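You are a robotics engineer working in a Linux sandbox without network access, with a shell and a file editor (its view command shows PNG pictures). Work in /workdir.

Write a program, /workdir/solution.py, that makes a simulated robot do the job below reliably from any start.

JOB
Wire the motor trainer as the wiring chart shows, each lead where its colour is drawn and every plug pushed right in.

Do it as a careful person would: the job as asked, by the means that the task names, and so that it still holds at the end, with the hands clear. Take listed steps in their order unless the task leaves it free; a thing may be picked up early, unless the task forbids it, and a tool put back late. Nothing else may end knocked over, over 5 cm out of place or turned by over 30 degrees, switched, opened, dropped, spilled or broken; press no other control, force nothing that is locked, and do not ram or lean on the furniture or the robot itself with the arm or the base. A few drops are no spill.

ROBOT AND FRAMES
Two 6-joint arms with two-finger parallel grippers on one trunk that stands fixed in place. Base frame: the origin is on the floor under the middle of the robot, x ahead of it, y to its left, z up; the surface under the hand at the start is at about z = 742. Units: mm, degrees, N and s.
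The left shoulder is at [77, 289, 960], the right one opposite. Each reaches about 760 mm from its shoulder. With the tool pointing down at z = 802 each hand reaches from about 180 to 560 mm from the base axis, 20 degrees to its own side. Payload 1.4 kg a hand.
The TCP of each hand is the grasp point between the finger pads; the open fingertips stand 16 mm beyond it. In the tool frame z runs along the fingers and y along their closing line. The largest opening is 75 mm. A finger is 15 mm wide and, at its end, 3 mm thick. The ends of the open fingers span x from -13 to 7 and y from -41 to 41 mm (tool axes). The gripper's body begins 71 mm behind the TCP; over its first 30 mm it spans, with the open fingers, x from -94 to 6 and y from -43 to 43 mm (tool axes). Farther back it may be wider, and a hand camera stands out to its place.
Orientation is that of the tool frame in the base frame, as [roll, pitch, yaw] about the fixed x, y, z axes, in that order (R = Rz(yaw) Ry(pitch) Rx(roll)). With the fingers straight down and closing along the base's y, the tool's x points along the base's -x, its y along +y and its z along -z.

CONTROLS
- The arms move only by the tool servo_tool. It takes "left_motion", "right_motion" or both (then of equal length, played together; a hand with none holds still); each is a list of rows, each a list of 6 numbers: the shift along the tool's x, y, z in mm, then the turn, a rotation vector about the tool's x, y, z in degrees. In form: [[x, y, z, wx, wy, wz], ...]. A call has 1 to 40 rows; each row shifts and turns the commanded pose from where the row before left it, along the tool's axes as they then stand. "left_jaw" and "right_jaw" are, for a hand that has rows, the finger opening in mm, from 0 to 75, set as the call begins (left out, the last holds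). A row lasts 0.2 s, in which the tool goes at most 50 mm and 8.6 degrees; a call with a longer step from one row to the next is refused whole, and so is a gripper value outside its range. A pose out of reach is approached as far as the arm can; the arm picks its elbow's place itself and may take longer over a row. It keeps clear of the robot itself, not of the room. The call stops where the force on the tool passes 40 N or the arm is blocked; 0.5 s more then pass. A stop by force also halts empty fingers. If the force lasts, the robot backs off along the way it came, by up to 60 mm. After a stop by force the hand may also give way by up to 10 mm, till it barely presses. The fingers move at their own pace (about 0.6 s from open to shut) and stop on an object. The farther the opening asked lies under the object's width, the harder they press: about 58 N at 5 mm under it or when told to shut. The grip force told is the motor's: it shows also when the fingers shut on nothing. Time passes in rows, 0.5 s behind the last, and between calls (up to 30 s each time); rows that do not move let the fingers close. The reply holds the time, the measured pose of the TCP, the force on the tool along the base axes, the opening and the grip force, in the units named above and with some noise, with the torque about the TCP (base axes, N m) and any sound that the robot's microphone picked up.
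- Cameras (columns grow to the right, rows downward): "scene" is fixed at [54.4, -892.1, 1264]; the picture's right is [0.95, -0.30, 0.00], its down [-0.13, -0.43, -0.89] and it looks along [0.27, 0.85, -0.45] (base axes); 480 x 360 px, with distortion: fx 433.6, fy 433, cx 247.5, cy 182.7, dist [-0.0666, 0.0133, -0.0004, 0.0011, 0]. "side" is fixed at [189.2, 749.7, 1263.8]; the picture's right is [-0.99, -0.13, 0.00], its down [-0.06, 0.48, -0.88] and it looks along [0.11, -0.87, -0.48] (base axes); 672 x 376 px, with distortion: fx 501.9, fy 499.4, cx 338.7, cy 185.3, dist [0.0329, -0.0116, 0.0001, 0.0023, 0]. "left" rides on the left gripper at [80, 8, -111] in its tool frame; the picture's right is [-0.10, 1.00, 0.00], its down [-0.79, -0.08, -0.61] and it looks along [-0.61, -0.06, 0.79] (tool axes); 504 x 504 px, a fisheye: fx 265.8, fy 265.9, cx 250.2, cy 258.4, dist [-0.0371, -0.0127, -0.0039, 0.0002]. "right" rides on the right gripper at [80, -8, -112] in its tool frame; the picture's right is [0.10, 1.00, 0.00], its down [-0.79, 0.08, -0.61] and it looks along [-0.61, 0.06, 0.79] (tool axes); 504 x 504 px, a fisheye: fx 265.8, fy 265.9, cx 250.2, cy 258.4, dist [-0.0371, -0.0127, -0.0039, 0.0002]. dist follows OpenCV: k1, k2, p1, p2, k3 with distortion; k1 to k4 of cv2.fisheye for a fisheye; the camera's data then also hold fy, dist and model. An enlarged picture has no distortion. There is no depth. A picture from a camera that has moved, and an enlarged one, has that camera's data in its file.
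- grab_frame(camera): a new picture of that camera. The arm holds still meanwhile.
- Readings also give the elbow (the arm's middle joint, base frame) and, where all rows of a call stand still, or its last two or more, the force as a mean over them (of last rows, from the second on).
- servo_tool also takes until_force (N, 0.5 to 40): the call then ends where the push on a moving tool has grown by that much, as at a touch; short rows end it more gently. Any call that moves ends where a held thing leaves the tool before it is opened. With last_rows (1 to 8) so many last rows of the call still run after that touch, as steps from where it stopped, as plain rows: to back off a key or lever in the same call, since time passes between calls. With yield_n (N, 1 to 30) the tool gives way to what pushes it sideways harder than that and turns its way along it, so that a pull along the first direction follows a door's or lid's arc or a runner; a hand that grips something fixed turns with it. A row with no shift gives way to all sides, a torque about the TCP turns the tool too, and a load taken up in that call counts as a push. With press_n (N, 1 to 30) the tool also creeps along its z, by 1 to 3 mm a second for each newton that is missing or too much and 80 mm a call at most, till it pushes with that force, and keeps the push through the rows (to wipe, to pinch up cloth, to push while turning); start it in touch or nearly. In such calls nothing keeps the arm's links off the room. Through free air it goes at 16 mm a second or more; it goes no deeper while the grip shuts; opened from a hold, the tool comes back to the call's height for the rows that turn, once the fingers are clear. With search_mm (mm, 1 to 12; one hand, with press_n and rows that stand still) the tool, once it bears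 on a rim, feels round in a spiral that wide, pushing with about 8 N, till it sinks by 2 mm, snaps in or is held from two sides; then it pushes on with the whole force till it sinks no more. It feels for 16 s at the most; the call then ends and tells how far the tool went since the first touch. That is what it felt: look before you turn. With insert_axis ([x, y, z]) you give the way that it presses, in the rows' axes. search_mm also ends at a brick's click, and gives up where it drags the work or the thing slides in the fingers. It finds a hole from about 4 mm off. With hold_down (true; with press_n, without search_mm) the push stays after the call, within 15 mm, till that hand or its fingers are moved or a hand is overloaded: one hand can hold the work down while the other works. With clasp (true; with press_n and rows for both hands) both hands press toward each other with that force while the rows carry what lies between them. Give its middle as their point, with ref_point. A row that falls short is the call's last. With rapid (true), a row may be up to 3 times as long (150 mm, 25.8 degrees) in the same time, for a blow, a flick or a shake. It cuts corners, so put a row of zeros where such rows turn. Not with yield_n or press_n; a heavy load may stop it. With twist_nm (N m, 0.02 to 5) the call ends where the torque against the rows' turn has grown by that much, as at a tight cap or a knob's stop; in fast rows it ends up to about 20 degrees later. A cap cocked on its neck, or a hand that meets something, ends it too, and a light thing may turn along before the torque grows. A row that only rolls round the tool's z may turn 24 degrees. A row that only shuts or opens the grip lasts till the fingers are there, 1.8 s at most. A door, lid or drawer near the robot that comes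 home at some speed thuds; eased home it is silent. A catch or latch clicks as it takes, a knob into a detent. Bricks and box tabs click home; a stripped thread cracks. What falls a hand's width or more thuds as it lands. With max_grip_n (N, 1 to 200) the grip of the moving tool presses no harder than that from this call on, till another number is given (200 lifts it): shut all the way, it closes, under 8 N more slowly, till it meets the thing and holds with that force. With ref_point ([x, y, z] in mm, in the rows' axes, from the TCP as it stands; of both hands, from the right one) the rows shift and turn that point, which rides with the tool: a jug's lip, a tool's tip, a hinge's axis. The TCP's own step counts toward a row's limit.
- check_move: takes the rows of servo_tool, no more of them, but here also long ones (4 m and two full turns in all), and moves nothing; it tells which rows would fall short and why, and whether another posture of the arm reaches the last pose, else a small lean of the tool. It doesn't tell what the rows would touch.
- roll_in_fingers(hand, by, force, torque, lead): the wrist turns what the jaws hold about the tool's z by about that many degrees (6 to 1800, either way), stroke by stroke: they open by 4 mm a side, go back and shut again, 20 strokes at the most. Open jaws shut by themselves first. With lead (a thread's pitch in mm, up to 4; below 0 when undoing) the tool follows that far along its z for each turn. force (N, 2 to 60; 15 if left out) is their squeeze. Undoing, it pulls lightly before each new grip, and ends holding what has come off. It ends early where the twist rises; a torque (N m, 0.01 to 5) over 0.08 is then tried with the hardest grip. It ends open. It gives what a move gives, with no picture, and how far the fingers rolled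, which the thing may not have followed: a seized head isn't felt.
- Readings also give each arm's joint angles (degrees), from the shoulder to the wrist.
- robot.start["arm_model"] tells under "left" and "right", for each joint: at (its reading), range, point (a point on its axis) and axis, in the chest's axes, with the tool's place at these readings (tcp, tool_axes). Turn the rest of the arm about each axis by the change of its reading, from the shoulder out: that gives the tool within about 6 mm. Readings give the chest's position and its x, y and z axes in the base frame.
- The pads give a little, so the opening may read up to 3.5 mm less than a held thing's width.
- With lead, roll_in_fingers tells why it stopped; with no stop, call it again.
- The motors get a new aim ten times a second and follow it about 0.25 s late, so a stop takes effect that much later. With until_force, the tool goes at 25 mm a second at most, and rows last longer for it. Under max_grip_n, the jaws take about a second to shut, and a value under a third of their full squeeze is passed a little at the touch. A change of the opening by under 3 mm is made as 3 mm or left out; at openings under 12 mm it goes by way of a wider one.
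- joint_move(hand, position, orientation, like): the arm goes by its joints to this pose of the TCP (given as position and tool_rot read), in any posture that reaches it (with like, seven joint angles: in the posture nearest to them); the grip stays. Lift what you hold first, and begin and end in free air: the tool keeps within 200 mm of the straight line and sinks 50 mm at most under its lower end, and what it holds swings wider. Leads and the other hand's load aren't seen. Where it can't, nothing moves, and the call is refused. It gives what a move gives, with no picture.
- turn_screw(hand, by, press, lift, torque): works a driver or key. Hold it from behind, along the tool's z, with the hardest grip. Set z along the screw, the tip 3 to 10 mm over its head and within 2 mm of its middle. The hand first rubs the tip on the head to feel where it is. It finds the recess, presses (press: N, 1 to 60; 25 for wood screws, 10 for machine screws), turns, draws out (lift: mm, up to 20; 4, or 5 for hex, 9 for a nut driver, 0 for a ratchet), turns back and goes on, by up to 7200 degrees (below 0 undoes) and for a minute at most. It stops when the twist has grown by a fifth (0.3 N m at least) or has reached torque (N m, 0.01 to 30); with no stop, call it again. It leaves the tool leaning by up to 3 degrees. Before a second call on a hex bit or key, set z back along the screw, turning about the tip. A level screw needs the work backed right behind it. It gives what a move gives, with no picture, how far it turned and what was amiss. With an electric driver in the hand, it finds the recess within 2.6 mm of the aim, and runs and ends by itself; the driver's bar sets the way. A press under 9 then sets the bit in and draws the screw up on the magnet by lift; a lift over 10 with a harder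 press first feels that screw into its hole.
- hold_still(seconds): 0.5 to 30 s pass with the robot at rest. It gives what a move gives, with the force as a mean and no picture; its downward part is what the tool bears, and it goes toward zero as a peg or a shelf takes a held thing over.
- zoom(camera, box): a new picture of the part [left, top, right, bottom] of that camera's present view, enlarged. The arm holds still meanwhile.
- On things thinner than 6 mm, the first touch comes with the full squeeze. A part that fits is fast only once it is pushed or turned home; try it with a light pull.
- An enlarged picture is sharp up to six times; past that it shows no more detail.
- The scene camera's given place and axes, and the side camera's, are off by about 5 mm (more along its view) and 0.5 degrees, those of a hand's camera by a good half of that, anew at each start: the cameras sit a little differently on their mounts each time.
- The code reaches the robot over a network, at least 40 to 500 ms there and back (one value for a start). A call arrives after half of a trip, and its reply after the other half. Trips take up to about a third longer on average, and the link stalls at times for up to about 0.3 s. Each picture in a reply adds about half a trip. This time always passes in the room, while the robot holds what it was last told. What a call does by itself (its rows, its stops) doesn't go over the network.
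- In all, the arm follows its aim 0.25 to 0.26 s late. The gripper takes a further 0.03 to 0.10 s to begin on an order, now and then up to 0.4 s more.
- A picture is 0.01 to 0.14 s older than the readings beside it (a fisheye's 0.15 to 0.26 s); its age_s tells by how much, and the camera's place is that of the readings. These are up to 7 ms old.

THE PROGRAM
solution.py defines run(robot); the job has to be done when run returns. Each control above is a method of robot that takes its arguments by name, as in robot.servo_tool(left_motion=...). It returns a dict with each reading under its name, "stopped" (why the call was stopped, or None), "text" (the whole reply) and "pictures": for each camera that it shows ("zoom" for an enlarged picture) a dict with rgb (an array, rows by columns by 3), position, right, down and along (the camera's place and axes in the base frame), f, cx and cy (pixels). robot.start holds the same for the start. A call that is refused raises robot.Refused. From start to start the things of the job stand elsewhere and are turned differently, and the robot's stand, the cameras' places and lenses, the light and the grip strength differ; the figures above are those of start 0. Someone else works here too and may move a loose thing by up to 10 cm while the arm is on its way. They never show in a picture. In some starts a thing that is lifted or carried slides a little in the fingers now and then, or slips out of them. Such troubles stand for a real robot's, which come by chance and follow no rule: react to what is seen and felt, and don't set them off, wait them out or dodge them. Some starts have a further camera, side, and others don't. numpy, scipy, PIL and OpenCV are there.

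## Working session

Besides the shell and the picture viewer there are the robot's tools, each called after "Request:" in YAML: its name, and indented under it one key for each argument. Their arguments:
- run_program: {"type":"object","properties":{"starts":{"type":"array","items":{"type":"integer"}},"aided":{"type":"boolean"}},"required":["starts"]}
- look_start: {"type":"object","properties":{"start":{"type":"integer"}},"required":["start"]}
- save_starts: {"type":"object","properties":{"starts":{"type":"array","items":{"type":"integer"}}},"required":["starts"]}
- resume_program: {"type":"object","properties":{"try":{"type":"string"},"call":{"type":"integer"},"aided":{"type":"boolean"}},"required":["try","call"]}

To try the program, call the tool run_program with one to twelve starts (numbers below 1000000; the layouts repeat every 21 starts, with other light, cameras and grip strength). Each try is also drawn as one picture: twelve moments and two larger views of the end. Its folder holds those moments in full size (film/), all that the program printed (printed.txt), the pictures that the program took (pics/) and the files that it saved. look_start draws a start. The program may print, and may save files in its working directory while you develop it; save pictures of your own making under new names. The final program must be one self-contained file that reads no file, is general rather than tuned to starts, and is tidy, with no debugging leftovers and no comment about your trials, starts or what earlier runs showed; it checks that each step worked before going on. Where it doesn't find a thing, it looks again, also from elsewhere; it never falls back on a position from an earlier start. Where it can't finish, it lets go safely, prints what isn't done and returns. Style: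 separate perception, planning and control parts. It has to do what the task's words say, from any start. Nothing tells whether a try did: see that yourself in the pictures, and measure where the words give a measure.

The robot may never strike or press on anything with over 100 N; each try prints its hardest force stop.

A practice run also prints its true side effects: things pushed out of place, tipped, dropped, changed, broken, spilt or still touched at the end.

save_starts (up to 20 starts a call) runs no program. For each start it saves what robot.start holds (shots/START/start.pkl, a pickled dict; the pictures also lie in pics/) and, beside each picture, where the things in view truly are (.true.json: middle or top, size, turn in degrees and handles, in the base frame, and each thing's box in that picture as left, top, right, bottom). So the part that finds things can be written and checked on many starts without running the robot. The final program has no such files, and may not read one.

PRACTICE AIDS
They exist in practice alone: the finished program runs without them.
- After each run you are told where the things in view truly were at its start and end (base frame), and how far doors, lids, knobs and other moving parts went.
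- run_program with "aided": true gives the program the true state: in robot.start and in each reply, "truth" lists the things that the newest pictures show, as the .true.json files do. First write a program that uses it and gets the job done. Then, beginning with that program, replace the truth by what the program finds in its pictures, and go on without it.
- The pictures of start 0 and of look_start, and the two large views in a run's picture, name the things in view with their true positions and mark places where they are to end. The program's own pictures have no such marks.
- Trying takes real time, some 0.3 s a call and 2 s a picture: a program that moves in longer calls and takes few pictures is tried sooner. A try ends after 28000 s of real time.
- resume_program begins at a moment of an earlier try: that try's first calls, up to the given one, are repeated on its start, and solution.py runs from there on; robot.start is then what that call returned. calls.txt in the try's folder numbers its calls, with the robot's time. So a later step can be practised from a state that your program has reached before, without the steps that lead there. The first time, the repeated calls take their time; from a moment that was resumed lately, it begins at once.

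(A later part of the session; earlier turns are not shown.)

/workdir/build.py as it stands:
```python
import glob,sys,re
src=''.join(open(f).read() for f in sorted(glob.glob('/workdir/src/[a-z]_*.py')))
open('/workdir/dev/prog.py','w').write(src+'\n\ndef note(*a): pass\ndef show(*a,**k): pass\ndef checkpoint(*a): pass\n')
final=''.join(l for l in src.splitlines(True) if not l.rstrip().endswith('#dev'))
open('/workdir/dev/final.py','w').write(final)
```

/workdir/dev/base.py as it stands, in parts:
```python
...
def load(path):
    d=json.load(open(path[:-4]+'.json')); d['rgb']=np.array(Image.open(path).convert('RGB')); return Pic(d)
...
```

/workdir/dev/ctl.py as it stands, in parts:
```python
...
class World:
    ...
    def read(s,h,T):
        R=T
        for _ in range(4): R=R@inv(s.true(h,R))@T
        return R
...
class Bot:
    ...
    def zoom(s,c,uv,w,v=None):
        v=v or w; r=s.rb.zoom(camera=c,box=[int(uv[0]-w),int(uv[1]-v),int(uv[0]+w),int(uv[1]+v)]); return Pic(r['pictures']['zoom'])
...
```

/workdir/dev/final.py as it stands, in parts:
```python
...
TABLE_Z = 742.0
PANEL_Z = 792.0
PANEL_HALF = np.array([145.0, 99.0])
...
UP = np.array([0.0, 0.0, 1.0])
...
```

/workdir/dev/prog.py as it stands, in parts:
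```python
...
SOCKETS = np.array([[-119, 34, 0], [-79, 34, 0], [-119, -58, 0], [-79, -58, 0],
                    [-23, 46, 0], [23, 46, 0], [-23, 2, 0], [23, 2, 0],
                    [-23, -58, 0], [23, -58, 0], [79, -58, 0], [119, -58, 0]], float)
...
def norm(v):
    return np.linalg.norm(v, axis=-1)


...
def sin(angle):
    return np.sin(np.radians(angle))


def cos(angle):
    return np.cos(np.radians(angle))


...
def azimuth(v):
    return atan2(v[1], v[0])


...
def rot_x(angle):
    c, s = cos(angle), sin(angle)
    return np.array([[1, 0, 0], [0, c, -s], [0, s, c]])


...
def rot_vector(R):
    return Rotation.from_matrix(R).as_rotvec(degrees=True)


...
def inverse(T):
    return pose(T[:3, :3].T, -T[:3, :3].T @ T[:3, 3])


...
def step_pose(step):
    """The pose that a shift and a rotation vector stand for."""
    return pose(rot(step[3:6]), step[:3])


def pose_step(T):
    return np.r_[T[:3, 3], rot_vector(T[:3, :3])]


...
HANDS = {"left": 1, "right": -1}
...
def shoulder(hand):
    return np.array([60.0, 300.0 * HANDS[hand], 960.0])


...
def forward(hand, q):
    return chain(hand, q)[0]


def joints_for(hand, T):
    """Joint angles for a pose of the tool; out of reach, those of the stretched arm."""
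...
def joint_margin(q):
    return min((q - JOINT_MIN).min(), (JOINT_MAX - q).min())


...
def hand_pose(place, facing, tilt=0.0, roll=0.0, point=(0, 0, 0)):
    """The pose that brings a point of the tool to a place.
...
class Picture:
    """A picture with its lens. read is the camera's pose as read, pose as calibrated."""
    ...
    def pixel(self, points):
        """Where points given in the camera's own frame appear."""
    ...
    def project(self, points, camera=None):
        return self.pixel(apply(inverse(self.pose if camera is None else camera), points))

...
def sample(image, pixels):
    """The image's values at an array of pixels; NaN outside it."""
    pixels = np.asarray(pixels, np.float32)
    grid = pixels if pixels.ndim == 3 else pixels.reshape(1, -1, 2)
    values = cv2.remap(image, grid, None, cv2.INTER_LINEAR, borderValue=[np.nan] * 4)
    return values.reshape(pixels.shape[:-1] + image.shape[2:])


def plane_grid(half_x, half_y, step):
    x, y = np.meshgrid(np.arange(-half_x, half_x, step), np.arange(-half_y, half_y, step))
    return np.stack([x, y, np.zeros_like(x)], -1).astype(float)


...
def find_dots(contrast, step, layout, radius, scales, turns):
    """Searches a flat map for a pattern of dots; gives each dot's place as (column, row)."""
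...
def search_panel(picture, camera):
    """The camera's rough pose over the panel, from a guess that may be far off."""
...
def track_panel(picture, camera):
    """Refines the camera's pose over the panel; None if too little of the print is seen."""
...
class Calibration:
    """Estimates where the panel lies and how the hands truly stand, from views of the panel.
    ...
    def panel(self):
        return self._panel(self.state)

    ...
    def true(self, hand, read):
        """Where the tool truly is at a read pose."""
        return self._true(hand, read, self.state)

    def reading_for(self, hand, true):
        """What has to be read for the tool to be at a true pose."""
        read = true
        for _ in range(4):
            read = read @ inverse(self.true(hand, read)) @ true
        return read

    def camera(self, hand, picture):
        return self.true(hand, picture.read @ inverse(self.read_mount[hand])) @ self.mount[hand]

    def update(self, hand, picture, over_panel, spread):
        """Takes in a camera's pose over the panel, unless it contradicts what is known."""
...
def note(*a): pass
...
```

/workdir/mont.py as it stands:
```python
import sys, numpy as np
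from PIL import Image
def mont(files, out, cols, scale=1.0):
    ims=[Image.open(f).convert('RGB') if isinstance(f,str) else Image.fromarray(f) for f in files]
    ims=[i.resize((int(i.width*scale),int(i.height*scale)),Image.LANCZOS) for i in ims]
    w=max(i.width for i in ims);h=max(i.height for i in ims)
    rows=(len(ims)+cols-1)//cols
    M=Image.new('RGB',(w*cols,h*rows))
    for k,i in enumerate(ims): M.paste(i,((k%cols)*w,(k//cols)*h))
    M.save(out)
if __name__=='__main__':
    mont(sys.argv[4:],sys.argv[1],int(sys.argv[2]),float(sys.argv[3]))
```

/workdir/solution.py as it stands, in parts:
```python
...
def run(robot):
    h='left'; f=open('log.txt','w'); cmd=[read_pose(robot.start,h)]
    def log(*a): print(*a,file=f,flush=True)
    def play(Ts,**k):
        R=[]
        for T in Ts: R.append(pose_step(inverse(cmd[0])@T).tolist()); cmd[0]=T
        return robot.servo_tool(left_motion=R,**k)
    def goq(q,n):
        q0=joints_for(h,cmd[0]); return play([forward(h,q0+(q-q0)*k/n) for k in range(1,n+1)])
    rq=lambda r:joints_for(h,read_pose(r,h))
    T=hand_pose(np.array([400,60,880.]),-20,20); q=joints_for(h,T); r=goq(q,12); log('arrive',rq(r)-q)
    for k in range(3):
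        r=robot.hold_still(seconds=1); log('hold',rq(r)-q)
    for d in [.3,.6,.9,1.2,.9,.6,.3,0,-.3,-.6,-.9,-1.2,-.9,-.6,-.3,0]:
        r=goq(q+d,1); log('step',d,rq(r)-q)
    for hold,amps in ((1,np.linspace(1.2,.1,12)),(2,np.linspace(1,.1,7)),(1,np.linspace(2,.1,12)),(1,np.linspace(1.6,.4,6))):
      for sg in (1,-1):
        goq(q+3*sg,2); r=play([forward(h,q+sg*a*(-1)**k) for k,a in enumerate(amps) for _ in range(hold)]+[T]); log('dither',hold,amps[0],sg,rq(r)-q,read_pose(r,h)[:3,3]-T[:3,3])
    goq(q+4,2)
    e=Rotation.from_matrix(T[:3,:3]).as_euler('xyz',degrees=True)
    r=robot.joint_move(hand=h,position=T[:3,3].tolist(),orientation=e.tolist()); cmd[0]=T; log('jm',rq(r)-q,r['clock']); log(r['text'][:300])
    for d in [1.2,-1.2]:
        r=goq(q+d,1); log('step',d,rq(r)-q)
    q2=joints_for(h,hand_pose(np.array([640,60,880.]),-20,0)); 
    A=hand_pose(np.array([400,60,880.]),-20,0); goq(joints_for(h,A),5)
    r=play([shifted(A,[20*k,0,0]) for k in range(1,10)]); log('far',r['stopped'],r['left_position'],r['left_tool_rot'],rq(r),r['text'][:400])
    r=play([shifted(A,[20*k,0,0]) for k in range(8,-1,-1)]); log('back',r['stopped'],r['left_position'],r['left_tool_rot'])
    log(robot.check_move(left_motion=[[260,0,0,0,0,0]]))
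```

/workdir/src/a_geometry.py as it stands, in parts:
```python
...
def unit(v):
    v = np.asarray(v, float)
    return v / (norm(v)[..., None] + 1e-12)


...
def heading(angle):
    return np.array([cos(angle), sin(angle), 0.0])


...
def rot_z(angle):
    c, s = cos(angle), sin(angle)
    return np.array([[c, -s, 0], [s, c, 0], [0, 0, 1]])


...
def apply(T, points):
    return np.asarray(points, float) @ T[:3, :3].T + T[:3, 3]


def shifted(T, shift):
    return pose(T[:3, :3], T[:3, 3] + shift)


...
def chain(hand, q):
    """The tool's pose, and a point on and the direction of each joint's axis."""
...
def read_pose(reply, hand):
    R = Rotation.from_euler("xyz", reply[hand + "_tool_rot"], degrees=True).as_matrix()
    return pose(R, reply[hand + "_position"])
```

Request:
run_program:
  starts: [0]

```text
start 0: the program crashed; ended at 44 s after 30 calls; force stops 0; side effects: none; picture: runs/012_start0/film.png
truly, at the start (base frame, mm): red patch lead middle [292.0, 246.0, 745.0]; red plug middle [250.0, 156.0, 748.0], turned 162.0 degrees; red plug middle [290.0, 151.0, 748.0], turned 164.0 degrees; black patch lead middle [350.0, 220.0, 745.0]; black plug middle [329.0, 126.0, 748.0], turned -4.0 degrees; black plug middle [371.0, 125.0, 748.0], turned 2.0 degrees; yellow patch lead middle [534.0, 247.0, 745.0]; yellow plug middle [467.0, 177.0, 748.0], turned -29.0 degrees; yellow plug middle [503.0, 155.0, 748.0], turned -29.0 degrees; green patch lead middle [274.0, -375.0, 745.0]; green plug middle [234.0, -287.0, 748.0], turned -169.0 degrees; green plug middle [275.0, -278.0, 748.0], turned 13.0 degrees; blue patch lead middle [358.0, -416.0, 745.0]; blue plug middle [352.0, -319.0, 748.0], turned -9.0 degrees; blue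 plug middle [393.0, -326.0, 748.0], turned 170.0 degrees; orange patch lead middle [425.0, -369.0, 745.0]
truly, at the end (base frame, mm): red patch lead middle [292.0, 246.0, 745.0]; red plug middle [250.0, 156.0, 748.0], turned 162.0 degrees; red plug middle [290.0, 151.0, 748.0], turned 164.0 degrees; black patch lead middle [350.0, 220.0, 745.0]; black plug middle [329.0, 126.0, 748.0], turned -4.0 degrees; black plug middle [371.0, 125.0, 748.0], turned 2.0 degrees; yellow patch lead middle [534.0, 247.0, 745.0]; yellow plug middle [467.0, 177.0, 748.0], turned -29.0 degrees; yellow plug middle [503.0, 155.0, 748.0], turned -29.0 degrees; green patch lead middle [274.0, -375.0, 745.0]; green plug middle [234.0, -287.0, 748.0], turned -169.0 degrees; green plug middle [275.0, -278.0, 748.0], turned 13.0 degrees; blue patch lead middle [358.0, -416.0, 745.0]; blue plug middle [352.0, -319.0, 748.0], turned -9.0 degrees; blue plug middle [393.0, -326.0, 748.0], turned 170.0 degrees; orange patch lead middle [425.0, -369.0, 745.0]
Traceback (most recent call last):
  File "solution.py", line 22, in run
    goq(q+3*sg,2); r=play([forward(h,q+sg*a*(-1)**k) for k,a in enumerate(amps) for _ in range(hold)]+[T]); log('dither',hold,amps[0],sg,rq(r)-q,read_pose(r,h)[:3,3]-T[:3,3])
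                     ~~~~^^^^^^^^^^^^^^^^^^^^^^^^^^^^^^^^^^^^^^^^^^^^^^^^^^^^^^^^^^^^^^^^^^^^^^^^^^^^^^^^^
  File "solution.py", line 11, in play
    return robot.servo_tool(left_motion=R,**k)
           ~~~~~~~~~~~~~~~~^^^^^^^^^^^^^^^^^^^
Refused: row 2 steps farther than a row can; nothing moved
```

```bash
cd /workdir; cat runs/012_start0/log.txt | cut -c1-700
```

```text
arrive [-0.19 -0.13 -0.29  0.2  -0.04  0.27]
hold [-0.14 -0.12 -0.24  0.24 -0.05  0.33]
hold [-0.14 -0.12 -0.24  0.24 -0.05  0.33]
hold [-0.13 -0.13 -0.2   0.21 -0.04  0.34]
step 0.3 [ 0.23  0.03  0.5  -0.05  0.23  0.45]
step 0.6 [0.26 0.13 0.92 0.08 0.34 0.44]
step 0.9 [0.54 0.52 1.   0.41 0.59 0.69]
step 1.2 [0.96 1.01 1.07 1.1  0.91 0.91]
step 0.9 [0.86 0.91 1.04 0.91 0.89 0.88]
step 0.6 [0.8  0.93 0.85 0.73 0.76 0.8 ]
step 0.3 [0.52 0.6  0.51 0.38 0.5  0.63]
step 0 [ 0.11  0.35 -0.02  0.38  0.27  0.45]
step -0.3 [-0.11  0.12 -0.25  0.12 -0.04 -0.1 ]
step -0.6 [-0.32 -0.14 -0.46 -0.27 -0.13 -0.19]
step -0.9 [-0.51 -0.62 -0.61 -0.91 -0.67 -0.68]
step -1.2 [-0.92 -0.71 -1.31 -0.91 -0.92 -0.86]
step -0.9 [-0.64 -0.7  -0.92 -1.05 -0.75 -0.76]
step -0.6 [-0.52 -0.74 -0.4  -0.97 -0.57 -0.68]
step -0.3 [-0.46 -0.65 -0.36 -0.69 -0.55 -0.59]
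step 0 [-0.32 -0.15 -0.02 -0.17 -0.47 -0.14]
dither 1 1.2 1 [ 0.09 -0.03  0.14  0.04  0.16 -0.  ] [-0.8  0.4 -0.5]
dither 1 1.2 -1 [-0.01 -0.05  0.14 -0.21 -0.08 -0.02] [ 0.1 -0.2 -0.2]
dither 2 1.0 1 [-0.07  0.01  0.21 -0.1   0.05  0.23] [-0.3  0.8 -1. ]
dither 2 1.0 -1 [-0.04  0.03  0.51 -0.46 -0.07 -0.12] [-0.7  0.7 -2.4]
```

```bash
cd /workdir; python3 - <<'E'
s=open('solution.py').read()
a=s.index("    for k in range(3):"); b=s.index("    goq(q+4,2)")
s=s[:a]+'''    rng=np.random.default_rng(0); tip=[10,0,46]
    err=lambda r,G:apply(read_pose(r,h),tip)-apply(G,tip)
    for name in ('iter','spiral','line'):
      E=[]
      for t in range(6):
        G=shifted(T,rng.uniform(-4,4,3)); goq(q+rng.uniform(-3,3,6),2); r=play([G]); row=[err(r,G)]
        for k in range(4):
            N=shifted(cmd[0],-err(r,G)*(.8 if name=='iter' else 1))
            if name=='iter': r=play([N])
            elif name=='spiral':
                if k==0: N=G
                r=play([shifted(N,a*heading(90*i)) for i,a in enumerate(np.linspace(8,1,12))]+[N])
            else:
                if k==0: N=G
                r=play([shifted(N,a*np.array([1,1,.5])*(-1)**i) for i,a in enumerate(np.linspace(7,1,8))]+[N])
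            row.append(err(r,G))
        E.append(row)
      E=np.array(E); log(name,'xy',np.sqrt((E[:,:,:2]**2).sum(2).mean(0)),'z',np.sqrt((E[:,:,2]**2).mean(0))); log(E[0].ravel()); log(E[1].ravel())
'''+s[b:]
open('solution.py','w').write(s)
E
```

```text
(no output)
```

Request:
run_program:
  starts: [0]

```text
start 0: the program ran to its end; ended at 216 s after 117 calls; force stops 0; side effects: none; picture: runs/013_start0/film.png
truly, at the start (base frame, mm): red patch lead middle [292.0, 246.0, 745.0]; red plug middle [250.0, 156.0, 748.0], turned 162.0 degrees; red plug middle [290.0, 151.0, 748.0], turned 164.0 degrees; black patch lead middle [350.0, 220.0, 745.0]; black plug middle [329.0, 126.0, 748.0], turned -4.0 degrees; black plug middle [371.0, 125.0, 748.0], turned 2.0 degrees; yellow patch lead middle [534.0, 247.0, 745.0]; yellow plug middle [467.0, 177.0, 748.0], turned -29.0 degrees; yellow plug middle [503.0, 155.0, 748.0], turned -29.0 degrees; green patch lead middle [274.0, -375.0, 745.0]; green plug middle [234.0, -287.0, 748.0], turned -169.0 degrees; green plug middle [275.0, -278.0, 748.0], turned 13.0 degrees; blue patch lead middle [358.0, -416.0, 745.0]; blue plug middle [352.0, -319.0, 748.0], turned -9.0 degrees; blue plug middle [393.0, -326.0, 748.0], turned 170.0 degrees; orange patch lead middle [425.0, -369.0, 745.0]
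truly, at the end (base frame, mm): red patch lead middle [292.0, 246.0, 745.0]; red plug middle [250.0, 156.0, 748.0], turned 162.0 degrees; red plug middle [290.0, 151.0, 748.0], turned 164.0 degrees; black patch lead middle [350.0, 220.0, 745.0]; black plug middle [329.0, 126.0, 748.0], turned -4.0 degrees; black plug middle [371.0, 125.0, 748.0], turned 2.0 degrees; yellow patch lead middle [534.0, 247.0, 745.0]; yellow plug middle [467.0, 177.0, 748.0], turned -29.0 degrees; yellow plug middle [503.0, 155.0, 748.0], turned -29.0 degrees; green patch lead middle [274.0, -375.0, 745.0]; green plug middle [234.0, -287.0, 748.0], turned -169.0 degrees; green plug middle [275.0, -278.0, 748.0], turned 13.0 degrees; blue patch lead middle [358.0, -416.0, 745.0]; blue plug middle [352.0, -319.0, 748.0], turned -9.0 degrees; blue plug middle [393.0, -326.0, 748.0], turned 170.0 degrees; orange patch lead middle [425.0, -369.0, 745.0]
```

```bash
cd /workdir; cat runs/013_start0/log.txt | cut -c1-900
```

```text
arrive [-0.19 -0.13 -0.29  0.2  -0.04  0.27]
iter xy [2.77 1.68 0.96 0.68 0.64] z [3.58 1.81 0.73 0.67 0.88]
[-2.12  4.56 -5.82  3.16 -1.4   3.37  0.65 -0.66  0.34 -0.4  -0.36 -0.47 -0.3  -0.06 -0.47]
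[-1.71 -0.63  0.4   0.98 -0.33  0.91  0.98 -0.53  1.01  0.78 -0.33  0.61 -0.83  0.61 -1.12]
spiral xy [3.4  1.08 0.9  1.01 1.37] z [3.87 0.41 0.78 0.52 0.32]
[ 0.47 -4.59  4.58 -0.41 -0.23 -0.29  1.04  0.88  0.4  -0.66  0.38 -0.4  -0.36 -1.63  0.4 ]
[ 1.35  0.28 -1.8   0.38  0.34  0.21 -0.37 -0.26 -0.2  -0.34  0.17 -0.51  0.84  0.25  0.2 ]
line xy [2.72 2.68 1.12 0.82 0.71] z [0.93 1.28 2.49 0.94 0.34]
[-0.09 -0.07 -1.59 -0.5  -1.07 -1.66  0.12 -0.05  0.25  0.3  -0.78  1.06  1.12 -0.7   0.59]
[-0.2  -0.37 -0.67 -0.03 -1.87 -0.54  0.32  0.6  -0.97  0.97 -0.67  1.16 -0.5   0.27 -0.56]
jm [0.51 0.48 0.12 0.26 0.47 0.56] 206.7
clock: 206.7
left_position: [396.5, 59.1, 876.0]
left_tool_rot: [179.5, 19.3, 160.0]
left_force: [-1.6, 1.7, -1.0]
left_moment: [0.01, -0.04, 0.02]
left_finger_gap: 75.0
left_finger_force: 0.0
left_joint angles: [36.3, 26.5, 0.0, 95.4, 39.6, 95.8, 15.4]
left_elbow: [171.0, 218.1, 1196.1]
right_posit
step 1.2 [0.86 0.85 0.93 1.09 0.92 0.98]
step -1.2 [-0.8  -0.76 -0.81 -0.9  -0.76 -0.89]
far stopped in row 5 (left hand): the arm was blocked (forearm on something outside); the commanded pose is now the measured one [487.1, -24.5, 889.1] [-173.7, 14.4, -176.9] [35.61 68.67 17.7  78.44 93.95 37.38] clock: 212.8
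left_position: [487.1, -24.5, 889.1]
left_tool_rot: [-173.7, 14.4, -176.9]
left_force: [-20.2, 11.8, 21.3]
left_moment: [-4.23, -7.16, 1.7]
left_finger_gap: 75.0
left_finger_force: 0.8
left_joint angles: [35.6, 72.7, 0.1, 9.4, 82.7, 93.9, 37.4]
left_elbow: [280.9, 141.9, 1038.9]
left hand out of reach, approached as far as the arm can: row 4 (row 4: joint 4 at its end (1 is at the sho
back stopped in row 8 (left hand): the arm was blocked; the commanded pose is now the measured one [433.3, -66.4, 862.3] [-176.7, 11.2, -179.2]
{'stopped': None, 'text': 'left hand would fall short: row 1 (row 1: joint 3, 4 at its end (1 is at the shoulder); short by 260.0 mm and 0.0 degrees; no clear posture reaches the last pose from here; it does with the tool turned by [-10.0, 10.0, -3.0] degrees about the base axes)', 'left hand would fall short': 'row 1 (row 1: joint 3, 4 at its end (1 is at the shoulder); short by 260.0 mm and 0.0 degrees; no clear posture reaches the last pose from here; it does with the tool turned by [-10.0, 10.0, -3.0] degrees about the base axes)', 'pictures': {}}
```

```bash
cd /workdir/src
cat > m_arm.py <<'E'


# ---------------------------------------------------------------------------------------------
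# Control: one arm
# ---------------------------------------------------------------------------------------------

class Setback(Exception):
    """A step didn't work out; the job looks again and goes on from what it then sees."""


class Arm:
    """Moves one arm by true poses and takes its pictures."""

    def __init__(self, robot, calibration, hand):
        self.robot, self.calibration, self.hand = robot, calibration, hand
        self.reply = robot.start
        self.command = read_pose(robot.start, hand)

    @property
    def read(self):
        return read_pose(self.reply, self.hand)

    @property
    def pose(self):
        return self.calibration.true(self.hand, self.read)

    @property
    def gap(self):
        return self.reply[self.hand + "_finger_gap"]

    @property
    def force(self):
        return np.array(self.reply.get(self.hand + "_mean force", self.reply[self.hand + "_force"]))

    def play(self, commands, jaw=None, **options):
        """Commands a pose for each row; tells whether all of them were played."""
        if jaw is not None:
            options[self.hand + "_jaw"] = jaw
        for first in range(0, len(commands), 40):
            part = [self.command, *commands[first:first + 40]]
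            rows = [pose_step(inverse(a) @ b).tolist() for a, b in zip(part, part[1:])]
            self.reply = self.robot.servo_tool(**{self.hand + "_motion": rows}, **options)
            self.command = self.read if self.reply["stopped"] else part[-1]
            if self.reply["stopped"]:
                note("STOP", self.hand, self.reply["stopped"], self.force)  #dev
                return False
        return True

    def rows_through(self, goals, mm, degrees):
        """Straight legs through goals as read, with the wrist's joints turning evenly."""
        commands, start = [], self.command
        for goal in goals:
            q0, q1 = joints_for(self.hand, start), joints_for(self.hand, goal)
            shift = goal[:3, 3] - start[:3, 3]
            turn = max(np.abs(q1 - q0)[3:].max(), norm(rot_vector(start[:3, :3].T @ goal[:3, :3])))
            count = int(max(1, np.ceil(norm(shift) / mm), np.ceil(turn / degrees)))
            for share in np.arange(1, count + 1) / count:
                R = forward(self.hand, q0 + share * (q1 - q0))[:3, :3]
                commands.append(pose(R, start[:3, 3] + share * shift))
            start = goal
        return commands

    def go(self, *goals, mm=30, degrees=6, **options):
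        goals = [self.calibration.reading_for(self.hand, goal) for goal in goals]
        if not self.play(self.rows_through(goals, mm, degrees), **options):
            raise Setback("the arm met something on its way")

    def settle(self, goal, point, within, rounds=4):
        """Works off the joints' friction until a point of the tool is where the goal has it."""
        wanted = apply(self.calibration.reading_for(self.hand, goal), point)
        for _ in range(rounds):
            error = wanted - apply(self.read, point)
            if norm(error) < within:
                return
            if norm(error) > 25 or not self.play([shifted(self.command, 0.7 * error)]):
                raise Setback("the arm is held back")

    def grip(self, opening, force=None, rows=4):
        options = {} if force is None else {"max_grip_n": force}
        self.play([self.command] * rows, jaw=opening, **options)

    def picture(self):
        self.reply = self.robot.grab_frame(camera=self.hand)
        picture = Picture(self.reply["pictures"][self.hand])
        picture.pose = self.calibration.camera(self.hand, picture)
        return picture

    def close_up(self, wide, pixel, half):
        """An enlarged part of a picture that was just taken."""
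        x, y = np.clip(pixel, half, np.array(wide.rgb.shape[1::-1]) - half)
        box = [int(v) for v in (x - half, y - half, x + half, y + half)]
        picture = Picture(self.robot.zoom(camera=self.hand, box=box)["pictures"]["zoom"])
        picture.pose = wide.pose @ inverse(wide.read) @ picture.read
        return picture
E
python3 /workdir/build.py; cd /workdir; cat > solution.py <<'E'
import sys; sys.path.insert(0,'/workdir/dev')
from prog import *
import prog, pickle
np.set_printoptions(precision=2,suppress=True,linewidth=170)
def run(robot):
    f=open('log.txt','w'); prog.note=lambda *a:print(*a,file=f,flush=True)
    c=Calibration(robot.start); A={h:Arm(robot,c,h) for h in HANDS}; D={}
    def view(h,target,facing,steep,dist,off=12):
        X=c.mount[h]; return hand_pose(target,facing,steep-off,0,X[:3,3]+dist*np.array([-sin(off),0,cos(off)]))
    def fix(h,search=False):
        p=A[h].picture(); C=inverse(c.panel)@p.pose
        if search: C=search_panel(p,C)
        r=track_panel(p,C); ok=bool(r) and c.update(h,p,*r); p.C=r[0] if ok else None
        return p
    for h,s in HANDS.items(): A[h].go(hand_pose(np.array([270,400.*s,1000]),0))
    for h,s in HANDS.items():
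        a=A[h]; a.go(hand_pose(np.array([330,130.*s,960]),-40*s,15)); D[h,'first']=fix(h,True)
        P=c.panel[:3,3]; rad=azimuth(P-shoulder(h))
        for k,(az,st,d) in enumerate(((rad,42,270),(rad-50*s,35,270),(rad+55*s,45,270))):
            T=view(h,P+[0,40*s,0],az,st,d); m=joint_margin(joints_for(h,T)); prog.note('view',h,k,m,T[:3,3])
            if m>3 and T[0,3]>250:
                a.go(T); D[h,k]=p=fix(h,k==0)
        T=hand_pose(P+[-30,20*s,80],-25*s,10); T[0,3]=min(T[0,3],440); a.go(T); D[h,'low']=p=fix(h)
        for sg in (1,-1):
            D[h,'tip',sg]=a.close_up(p,p.pixel(apply(inverse(c.mount[h]),[4,39*sg,12])),42)
        for k,az in enumerate((-25*s,10*s)):
            T=view(h,apply(c.panel,[-60*s,190,110]),az,65,330,8); m=joint_margin(joints_for(h,T)); prog.note('chart',h,m,T[:3,3])
            if m>3: a.go(T); D[h,'chart',k]=fix(h)
        T=view(h,apply(c.panel,[-270*s,0,-50]),-10*s,25,330); m=joint_margin(joints_for(h,T)); prog.note('table',h,m,T[:3,3])
        if m>3: a.go(T); D[h,'table']=fix(h)
        a.go(hand_pose(np.array([270,400.*s,1000]),0))
    for p in D.values(): p.rgb=p.rgb.astype(np.uint8)
    pickle.dump((c,D),open('D.pkl','wb'))
E
```

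```text
(no output)
```

Request:
run_program:
  starts: [12,5]

```text
start 12: the program ran to its end; ended at 48 s after 36 calls; force stops 0; side effects: none; picture: runs/014_start12/film.png
truly, at the start (base frame, mm): red patch lead middle [197.0, 266.0, 745.0]; red plug middle [176.0, 171.0, 748.0], turned 0.0 degrees; red plug middle [218.0, 171.0, 748.0], turned 0.0 degrees; black patch lead middle [363.0, 288.0, 745.0]; black plug middle [295.0, 219.0, 748.0], turned -30.0 degrees; black plug middle [330.0, 197.0, 748.0], turned 144.0 degrees; yellow patch lead middle [456.0, 301.0, 745.0]; yellow plug middle [398.0, 223.0, 748.0], turned -23.0 degrees; yellow plug middle [436.0, 206.0, 748.0], turned -23.0 degrees; green patch lead middle [201.0, -336.0, 745.0]; green plug middle [206.0, -239.0, 748.0], turned 163.0 degrees; green plug middle [247.0, -251.0, 748.0], turned -15.0 degrees; blue patch lead middle [350.0, -354.0, 746.0]; blue plug middle [308.0, -271.0, 748.0], turned 12.0 degrees; blue plug middle [343.0, -255.0, 748.0], turned 12.0 degrees; orange patch lead middle [382.0, -372.0, 746.0]
truly, at the end (base frame, mm): red patch lead middle [197.0, 266.0, 745.0]; red plug middle [176.0, 171.0, 748.0], turned 0.0 degrees; red plug middle [218.0, 171.0, 748.0], turned 0.0 degrees; black patch lead middle [363.0, 288.0, 745.0]; black plug middle [295.0, 219.0, 748.0], turned -30.0 degrees; black plug middle [330.0, 197.0, 748.0], turned 144.0 degrees; yellow patch lead middle [456.0, 301.0, 745.0]; yellow plug middle [398.0, 223.0, 748.0], turned -23.0 degrees; yellow plug middle [436.0, 206.0, 748.0], turned -23.0 degrees; green patch lead middle [201.0, -336.0, 745.0]; green plug middle [206.0, -239.0, 748.0], turned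 163.0 degrees; green plug middle [247.0, -251.0, 748.0], turned -15.0 degrees; blue patch lead middle [350.0, -354.0, 746.0]; blue plug middle [308.0, -271.0, 748.0], turned 12.0 degrees; blue plug middle [343.0, -255.0, 748.0], turned 12.0 degrees; orange patch lead middle [382.0, -372.0, 746.0]

start 5: the program ran to its end; ended at 57 s after 38 calls; force stops 0; side effects: none; picture: runs/014_start5/film.png
truly, at the start (base frame, mm): red patch lead middle [413.0, 271.0, 745.0]; red plug middle [416.0, 174.0, 748.0], turned 15.0 degrees; red plug middle [456.0, 184.0, 748.0], turned 15.0 degrees; black patch lead middle [527.0, 281.0, 745.0]; black plug middle [507.0, 186.0, 748.0], turned 2.0 degrees; black plug middle [549.0, 186.0, 748.0], turned 176.0 degrees; yellow patch lead middle [699.0, 265.0, 745.0]; yellow plug middle [665.0, 174.0, 748.0], turned -6.0 degrees; yellow plug middle [706.0, 169.0, 748.0], turned -6.0 degrees; green patch lead middle [457.0, -347.0, 747.0]; green plug middle [422.0, -255.0, 748.0], turned -170.0 degrees; green plug middle [462.0, -252.0, 748.0], turned -173.0 degrees; blue patch lead middle [508.0, -361.0, 746.0]; blue plug middle [497.0, -266.0, 748.0], turned 177.0 degrees; blue plug middle [539.0, -268.0, 748.0], turned 173.0 degrees; orange patch lead middle [605.0, -366.0, 745.0]
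truly, at the end (base frame, mm): red patch lead middle [413.0, 271.0, 745.0]; red plug middle [416.0, 174.0, 748.0], turned 15.0 degrees; red plug middle [456.0, 184.0, 748.0], turned 15.0 degrees; black patch lead middle [527.0, 281.0, 745.0]; black plug middle [507.0, 186.0, 748.0], turned 2.0 degrees; black plug middle [549.0, 186.0, 748.0], turned 176.0 degrees; yellow patch lead middle [699.0, 265.0, 745.0]; yellow plug middle [665.0, 174.0, 748.0], turned -6.0 degrees; yellow plug middle [706.0, 169.0, 748.0], turned -6.0 degrees; green patch lead middle [457.0, -347.0, 747.0]; green plug middle [422.0, -255.0, 748.0], turned -170.0 degrees; green plug middle [462.0, -252.0, 748.0], turned -173.0 degrees; blue patch lead middle [508.0, -361.0, 746.0]; blue plug middle [497.0, -266.0, 748.0], turned 177.0 degrees; blue plug middle [539.0, -268.0, 748.0], turned 173.0 degrees; orange patch lead middle [605.0, -366.0, 745.0]
```

```bash
cd /workdir; cat runs/014_start12/log.txt | cut -c1-150 | head -60; grep -c . runs/015_start5/log.txt; python3 mont.py v/a.png 6 0.55 $(ls runs/014_start12/pics/*.png | grep -v 000_)
```

```text
  track 466 396 0.13476877889959335
  fix left [ 50.34 -79.45 -11.93   0.05  -0.73   7.51] [0.65 0.57 0.62 0.18 0.2  0.16]
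     chi 1.1506197643750025 [308.41 -39.66  -6.97]
view left 0 54.68484355036827 [268.18  41.58 936.13]
  track 534 462 0.12402175149031147
  fix left [-2.74 -1.12 -1.97 -0.11 -0.23 -0.44] [0.54 0.53 0.52 0.16 0.17 0.15]
     chi 3.4414115777220244 [303.16 -40.49  -7.06]
view left 1 30.582798791804535 [309.85  40.2  942.01]
  track 500 401 0.1598319798977491
  fix left [-0.    5.5   0.35  0.01 -0.27 -0.11] [0.54 0.59 0.53 0.18 0.17 0.16]
     chi 3.4273121930859096 [299.17 -46.45  -7.6 ]
view left 2 36.783098720684094 [244.09  -9.12 932.95]
  track 597 537 0.09554322950276549
  fix left [-1.09  1.94  0.33 -0.03 -0.19 -0.67] [0.51 0.51 0.51 0.16 0.17 0.15]
     chi 15.554307318985336 [297.8  -47.74  -7.48]
chart left 57.68774177190852 [ 342.59   48.64 1047.23]
chart left 21.520539997921873 [ 334.62  -49.35 1047.23]
table left 30.755491830962626 [294.37 218.52 950.89]
  track 415 354 0.14757588539067173
  fix left [ 1.67  2.98  1.32  0.15  0.01 -0.33] [0.69 0.55 0.84 0.18 0.19 0.16]
     chi 15.459893539030553 [309.63 -36.4   -4.94]
  track 587 493 0.1288279021112691
  fix right [-2.24  4.51  6.19  0.56 -0.63  4.05] [0.62 0.59 0.55 0.18 0.19 0.15]
     chi 3.6845294796369235 [305.37 -37.3   -5.63]
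view right 0 44.022949890815426 [ 261.5  -112.87  935.86]
  track 559 443 0.14262414525798298
  fix right [ 4.09  0.36 -0.45 -0.3  -0.88  0.68] [0.55 0.54 0.53 0.16 0.17 0.15]
     chi 16.612167966166826 [309.32 -36.11  -4.94]
view right 1 31.32071463058523 [ 302.25 -115.96  941.6 ]
  track 536 429 0.14918437198720164
  fix right [-0.44 -3.2  -2.07  0.26  0.47 -0.37] [0.53 0.6  0.53 0.18 0.17 0.15]
     chi 14.00816359084657 [310.02 -34.    -4.75]
view right 2 36.938507416296744 [243.69 -60.72 932.73]
  track 570 519 0.10834490322356392
  fix right [ 0.33 -6.08  2.74  0.18  0.2   1.5 ] [0.51 0.51 0.51 0.16 0.16 0.15]
     chi 78.99256140963031 [308.84 -34.24  -4.93]
chart right 46.64033642540102 [ 342.72 -171.82 1047.48]
  track 185 132 0.1782504354625885
  fix right [-15.03 -12.55   4.7   -1.01   3.5   -0.27] [1.2  1.03 1.64 0.3  0.29 0.21]
     chi 208.2326297251557 [302.46 -43.73  -6.24]
chart right 37.57827239181546 [ 334.63  -74.52 1047.48]
table right 27.310290955041353 [ 248.06 -301.97  950.31]
  track 115 103 0.06790276863152633grep: runs/015_start5/log.txt: No such file or directory
```

View /workdir/v/a.png

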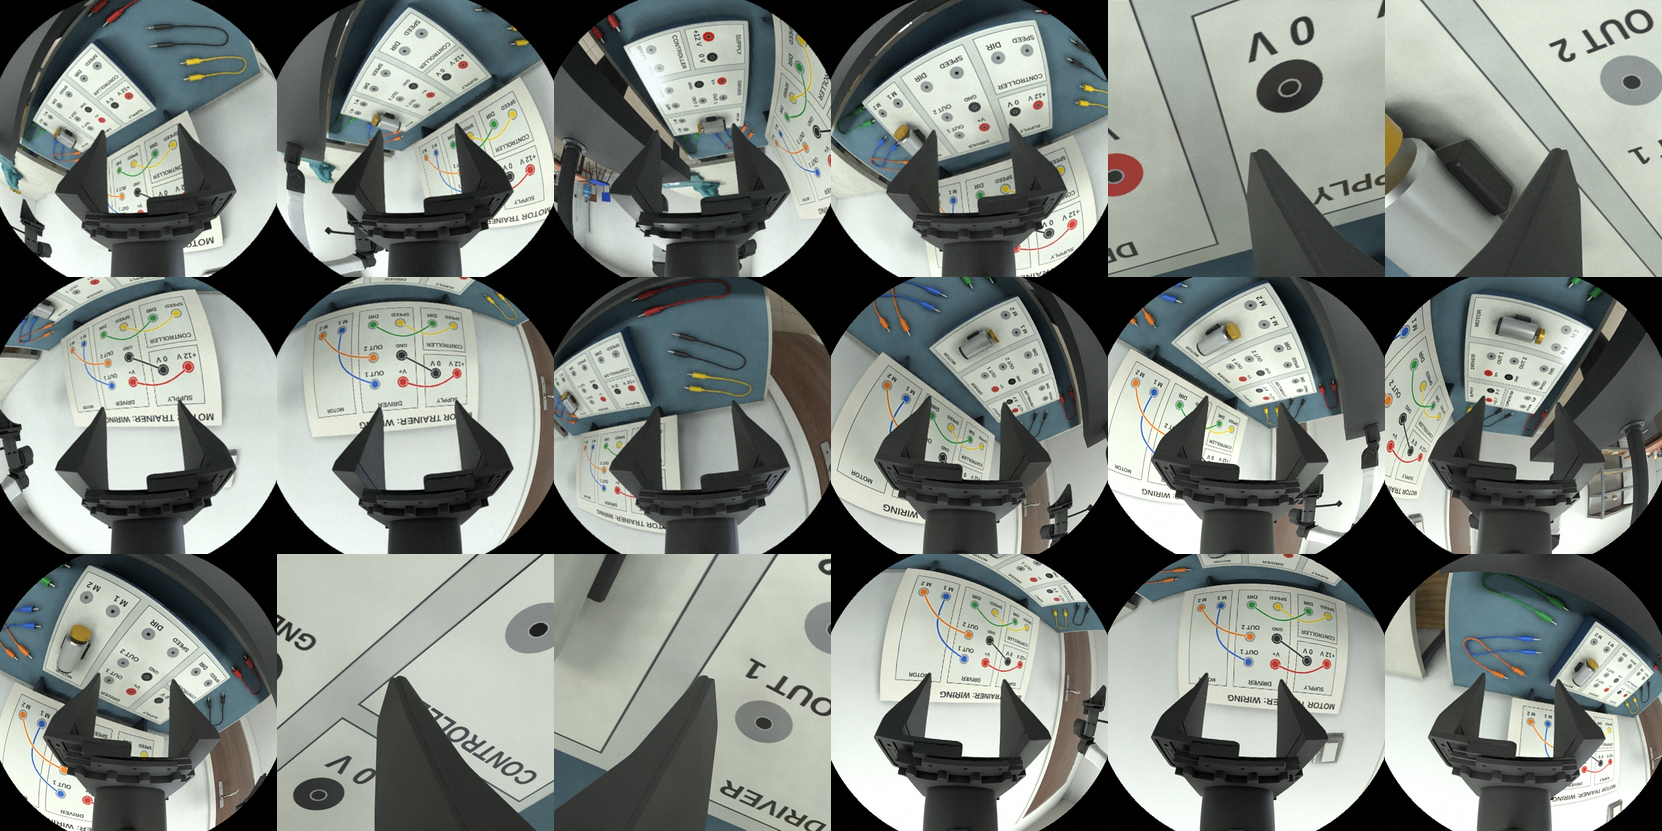

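```bash
cd /workdir/dev; cat > u.py <<'E'
import sys,pickle,glob,json,os
sys.path.insert(0,'/workdir/dev'); sys.path.insert(0,'/workdir')
from prog import *
import prog
from mont import mont
from PIL import Image
np.set_printoptions(precision=2,suppress=True,linewidth=170)
def loadD(f):
    c,D=pickle.load(open(f,'rb'))
    for p in D.values(): p.rgb=p.rgb.astype(np.float32)
    return c,D
def u8(a): return np.clip(np.nan_to_num(a),0,255).astype(np.uint8)
E
python3 - <<'E'
from u import *
ims=[]
for r in ('014_start12','014_start5'):
    c,D=loadD(f'../runs/{r}/D.pkl'); print(c.state[-3:])
    G=c.panel@pose(rot_x(72),[0,215,110]); obs=[]
    for k,p in D.items():
        if 'chart' in k:
            p.pose=c.camera(k[0],p)
            im=np.nan_to_num(sample(p.rgb,p.project(apply(G,plane_grid(360,260,2.)))))
            g=im.min(-1); paper=cv2.morphologyEx(g,cv2.MORPH_CLOSE,cv2.getStructuringElement(cv2.MORPH_ELLIPSE,(21,21)))
            con=np.clip((paper-g)/(paper+20),0,.5)*np.clip(paper/np.percentile(paper,95),0,1)**2
            d=find_dots(con,2.,SOCKETS[:,:2],13,np.arange(1.1,1.8,.06),range(-12,13,4))
            im=u8(im)
            for q in d: cv2.circle(im,tuple(np.int32(q)),9,(255,0,255),1)
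            ims.append(im[::-1]); obs.append((p,p.project(apply(G,np.c_[d*2-[360,260],np.zeros(12)]))))
    f=lambda x:np.concatenate([(p.project(apply(G@step_pose(x),SOCKETS*[x[6],x[7],1]))-uv).ravel() for p,uv in obs])
    s=least_squares(f,np.r_[np.zeros(6),1.4,1.4],loss='cauchy'); T=G@step_pose(s.x); print(s.x,np.median(abs(s.fun)),T[:3,3],T[:3,2],apply(inverse(c.panel),T[:3,3]))
mont(ims,'../v/a.png',4)
E
```

```text
[308.84 -34.24  -4.93]
[ 6.8  15.07 11.99  4.78  4.85  1.44  1.33  1.35] 0.9072534692996754 [515.75 -58.9  920.04] [-0.97 -0.    0.23] [  6.8  208.26 128.04]
[514.25 -26.42   7.93]
[47.48 12.77 32.78  4.66 -5.79 -1.94  1.27  1.27] 0.7757304970134413 [706.77 -47.54 924.27] [-0.97 -0.03  0.23] [ 47.48 187.77 132.27]
```

View /workdir/v/a.png

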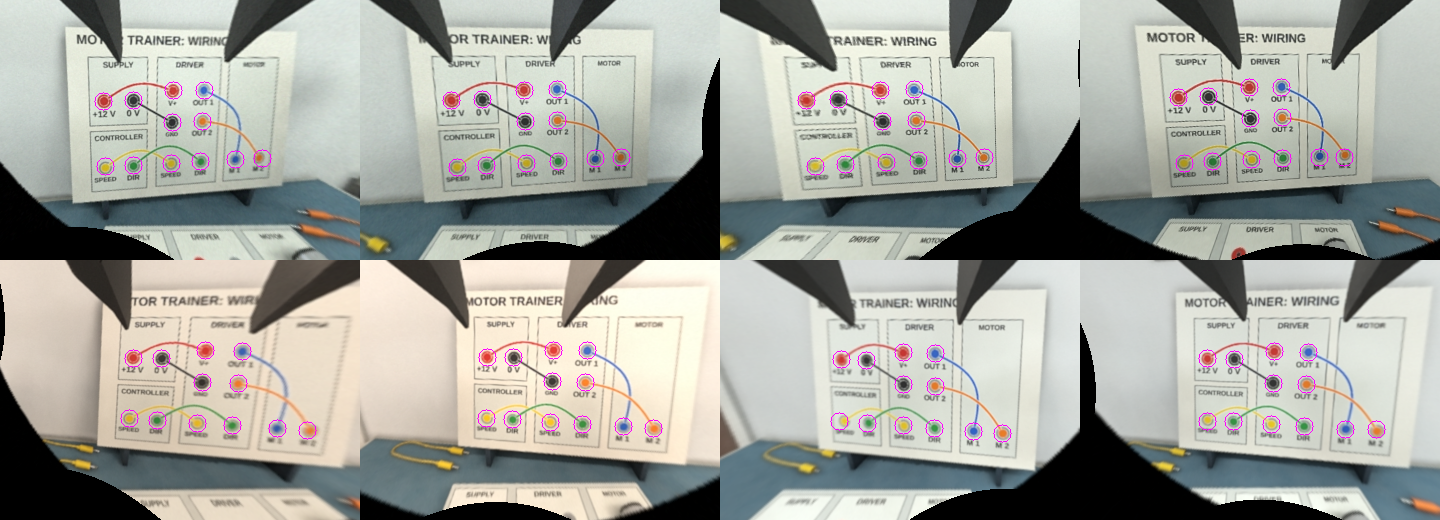

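```bash
cd /workdir/src
cat > h_room.py <<'E'


# ---------------------------------------------------------------------------------------------
# Planning: free space and paths
# ---------------------------------------------------------------------------------------------

# Balls that fill the hand, in the tool frame: x, y, z, radius. A finger's y counts from its pad.
FINGER_BALLS = np.array([[5, 1.5, 14, 2], [-3, 1.5, 14, 2], [-11, 3, 4, 3], [2, 5, -5, 5],
                         [-27, 5, -12, 5], [-42, 7, -27, 7], [-2, 10, -40, 10], [-57, 9, -42, 9]])
BODY_BALLS = np.array([[x, y, z, r] for x, z, r in ((-85, -62, 10), (-84, -84, 10), (-4, -84, 10))
                       for y in (-33, 0, 33)]
                      + [[-44, -20, -92, 24], [-44, 20, -92, 24], [-44, 0, -130, 36],
                         [85, 0, -118, 22], [40, 0, -128, 15]], float)


def box_distance(points, low, high):
    beyond = np.maximum(np.asarray(low) - points, points - np.asarray(high))
    return norm(np.maximum(beyond, 0)) + np.minimum(beyond.max(-1), 0)


def blend(hand, start, goal, mm, degrees):
    """Poses along a straight leg, with the wrist's joints turning evenly."""
    q0, q1 = joints_for(hand, start), joints_for(hand, goal)
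    shift = goal[:3, 3] - start[:3, 3]
    turn = max(np.abs(q1 - q0)[3:].max(), norm(rot_vector(start[:3, :3].T @ goal[:3, :3])))
    count = int(max(1, np.ceil(norm(shift) / mm), np.ceil(turn / degrees)))
    while True:
        poses = [pose(forward(hand, q0 + share * (q1 - q0))[:3, :3], start[:3, 3] + share * shift)
                 for share in np.arange(1, count) / count] + [goal]
        if all(norm(rot_vector(a[:3, :3].T @ b[:3, :3])) < 8.4 for a, b in zip([start] + poses, poses)):
            return poses
        count += 1 + count // 4


class Room:
    """What the hands have to keep clear of."""

    MOUNT = ([-300, -470, 825], [165, 470, 900])
    MOTOR = ([78, -12, 0], [120, 72, 38])

    def __init__(self, calibration):
        self.calibration = calibration
        self.plugged = {}
        self.chart = None

    def chart_pose(self):
        """As measured, or else about where a chart behind the trainer would stand."""
        if self.chart is not None:
            return self.chart
        return pose(rot_z(-90) @ rot_x(76), self.calibration.panel[:3, 3] + [190, -10, 130])

    def distance(self, points, may_touch=0.0):
        """From points to the nearest thing; may_touch is added for the table and the panel."""
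        local = apply(inverse(self.calibration.panel), points)
        raised = local + np.multiply.outer(may_touch, UP)
        on_chart = apply(inverse(self.chart_pose()), points)
        distances = [raised[:, 2] + PANEL_Z - TABLE_Z,
                     box_distance(raised, [*-PANEL_HALF, -100], [*PANEL_HALF, 0]),
                     box_distance(local, *self.MOTOR), box_distance(points, *self.MOUNT),
                     box_distance(on_chart, [-245, -200, -100], [245, 200, 8]),
                     self.chart_pose()[0, 3] + 55 - points[:, 0]]
        for socket in self.plugged:
            distances.append(box_distance(local - SOCKETS[socket], [0, 0, 0], [0, 0, 40]) - 6)
        return np.min(distances, 0)

    def clearance(self, hand, T, jaw):
        """How far the arm stays from everything; the fingertips may reach down to a surface."""
        _, joints, axes = chain(hand, joints_for(hand, T))
        finger = FINGER_BALLS + [0, jaw / 2, 0, 0]
        balls = np.vstack([finger, finger * [1, -1, 1, 1], BODY_BALLS])
        points = np.vstack([apply(T, balls[:, :3]), joints[3], joints[4], joints[2:4].mean(0),
                            joints[4] + 65 * HANDS[hand] * axes[4]])
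        radii = np.r_[balls[:, 3], 45, 42, 40, 42]
        may_touch = np.where(np.arange(len(points)) < 2 * len(finger), 12.0, 0.0)
        return (self.distance(points, may_touch) - radii).min()

    def reaches(self, hand, T, margin=3.0):
        return joint_margin(joints_for(hand, self.calibration.reading_for(hand, T))) > margin

    def slack(self, hand, poses, jaw):
        """The least of clearance and joint margin along a path through poses."""
        steps = [T for a, b in zip(poses, poses[1:]) for T in blend(hand, a, b, 25, 8)]
        return min(min(self.clearance(hand, T, jaw), joint_margin(joints_for(hand, T)) + 6)
                   for T in steps)

    def above(self, hand, T, height, jaw):
        """A pose over another at a height, drawn toward open space where it has to be."""
        lifted = shifted(T, UP * max(0.0, height - T[2, 3]))
        open_space = np.array([330.0, 0.6 * lifted[1, 3], lifted[2, 3]])
        options = [shifted(lifted, unit(open_space - lifted[:3, 3]) * d) for d in range(0, 141, 20)]
        return max(options, key=lambda T: min(self.clearance(hand, T, jaw), 25,
                                              joint_margin(joints_for(hand, T)) + 20))

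    def route(self, hand, start, goal, jaw, height):
        """Poses that lead from start to goal, crossing at a height or over it."""
        wanted = min(12.0, self.clearance(hand, start, jaw), self.clearance(hand, goal, jaw)) - 3
        routes = []
        for level in (height, height + 40, height + 90):
            poses = [self.above(hand, start, level, jaw), self.above(hand, goal, level, jaw), goal]
            middle = hand_pose(np.array([340.0, (start[1, 3] + goal[1, 3]) / 2, level + 20]), 0, 15)
            for way in (poses, [poses[0], middle, *poses[1:]]):
                routes.append((self.slack(hand, [start, *way], jaw), way))
                if routes[-1][0] > min(wanted, 7):
                    return way
        slack, way = max(routes, key=lambda route: route[0])
        note("  tight route", slack, wanted)  #dev
        return way if slack > min(wanted, 0) else None


def viewpoint(calibration, hand, target, facing, steepness, distance):
    """The pose from which the hand's camera sees a target clear of the fingers."""
    ahead = 12
    point = calibration.mount[hand][:3, 3] + distance * np.array([-sin(ahead), 0, cos(ahead)])
    return hand_pose(target, facing, steepness - ahead, 0, point)
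E
python3 - <<'E'
s=open('m_arm.py').read()
a=s.index("    def rows_through"); b=s.index("    def settle")
s=s[:a]+'''    def go(self, *goals, mm=30, degrees=6, **options):
        legs = [self.command] + [self.calibration.reading_for(self.hand, goal) for goal in goals]
        commands = [T for a, b in zip(legs, legs[1:]) for T in blend(self.hand, a, b, mm, degrees)]
        if not self.play(commands, **options):
            raise Setback("the arm met something on its way")

'''+s[b:]
open('m_arm.py','w').write(s)
E
python3 /workdir/build.py; cd /workdir; python3 - <<'E'
s=open('solution.py').read()
a=s.index("        for k,(az,st,d)"); b=s.index("        T=hand_pose(P+[-30")
s=s[:a]+'''        a.go(view(h,P+[0,40*s,0],rad,42,300)); D[h,'second']=fix(h,True); k=0
        while k<12:
            T=hand_pose(apply(c.panel,[rng.uniform(-190,60)*s,rng.uniform(-100,80),rng.uniform(60,130)]),rad+rng.uniform(-110,110),rng.uniform(-10,45),rng.uniform(-15,15))
            X=apply(inverse(c.panel),T[:3,3]-80*T[:3,:3]@[-1,0,0]*1.0)
            cam=T@c.mount[h]; Q=apply(inverse(cam),apply(c.panel,SOCKETS)); vis=((np.abs(Q[:,0])<Q[:,2]*.9)&(Q[:,1]<0)&(Q[:,1]>-Q[:,2])).sum()
            if vis<5 or not room.reaches(h,T,6) or room.clearance(h,T,75)<25: continue
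            way=room.route(h,a.pose,T,75,860)
            if way is None: continue
            a.go(*way); D[h,k]=fix(h); k+=1
'''+s[b:]
s=s.replace("D={}\n","D={}; room=Room(c); rng=np.random.default_rng(1)\n",1).replace("        for k,az in enumerate((-25*s,10*s)):","        for k,az in enumerate((-15*s,)):")
open('solution.py','w').write(s)
E
```

```text
(no output)
```

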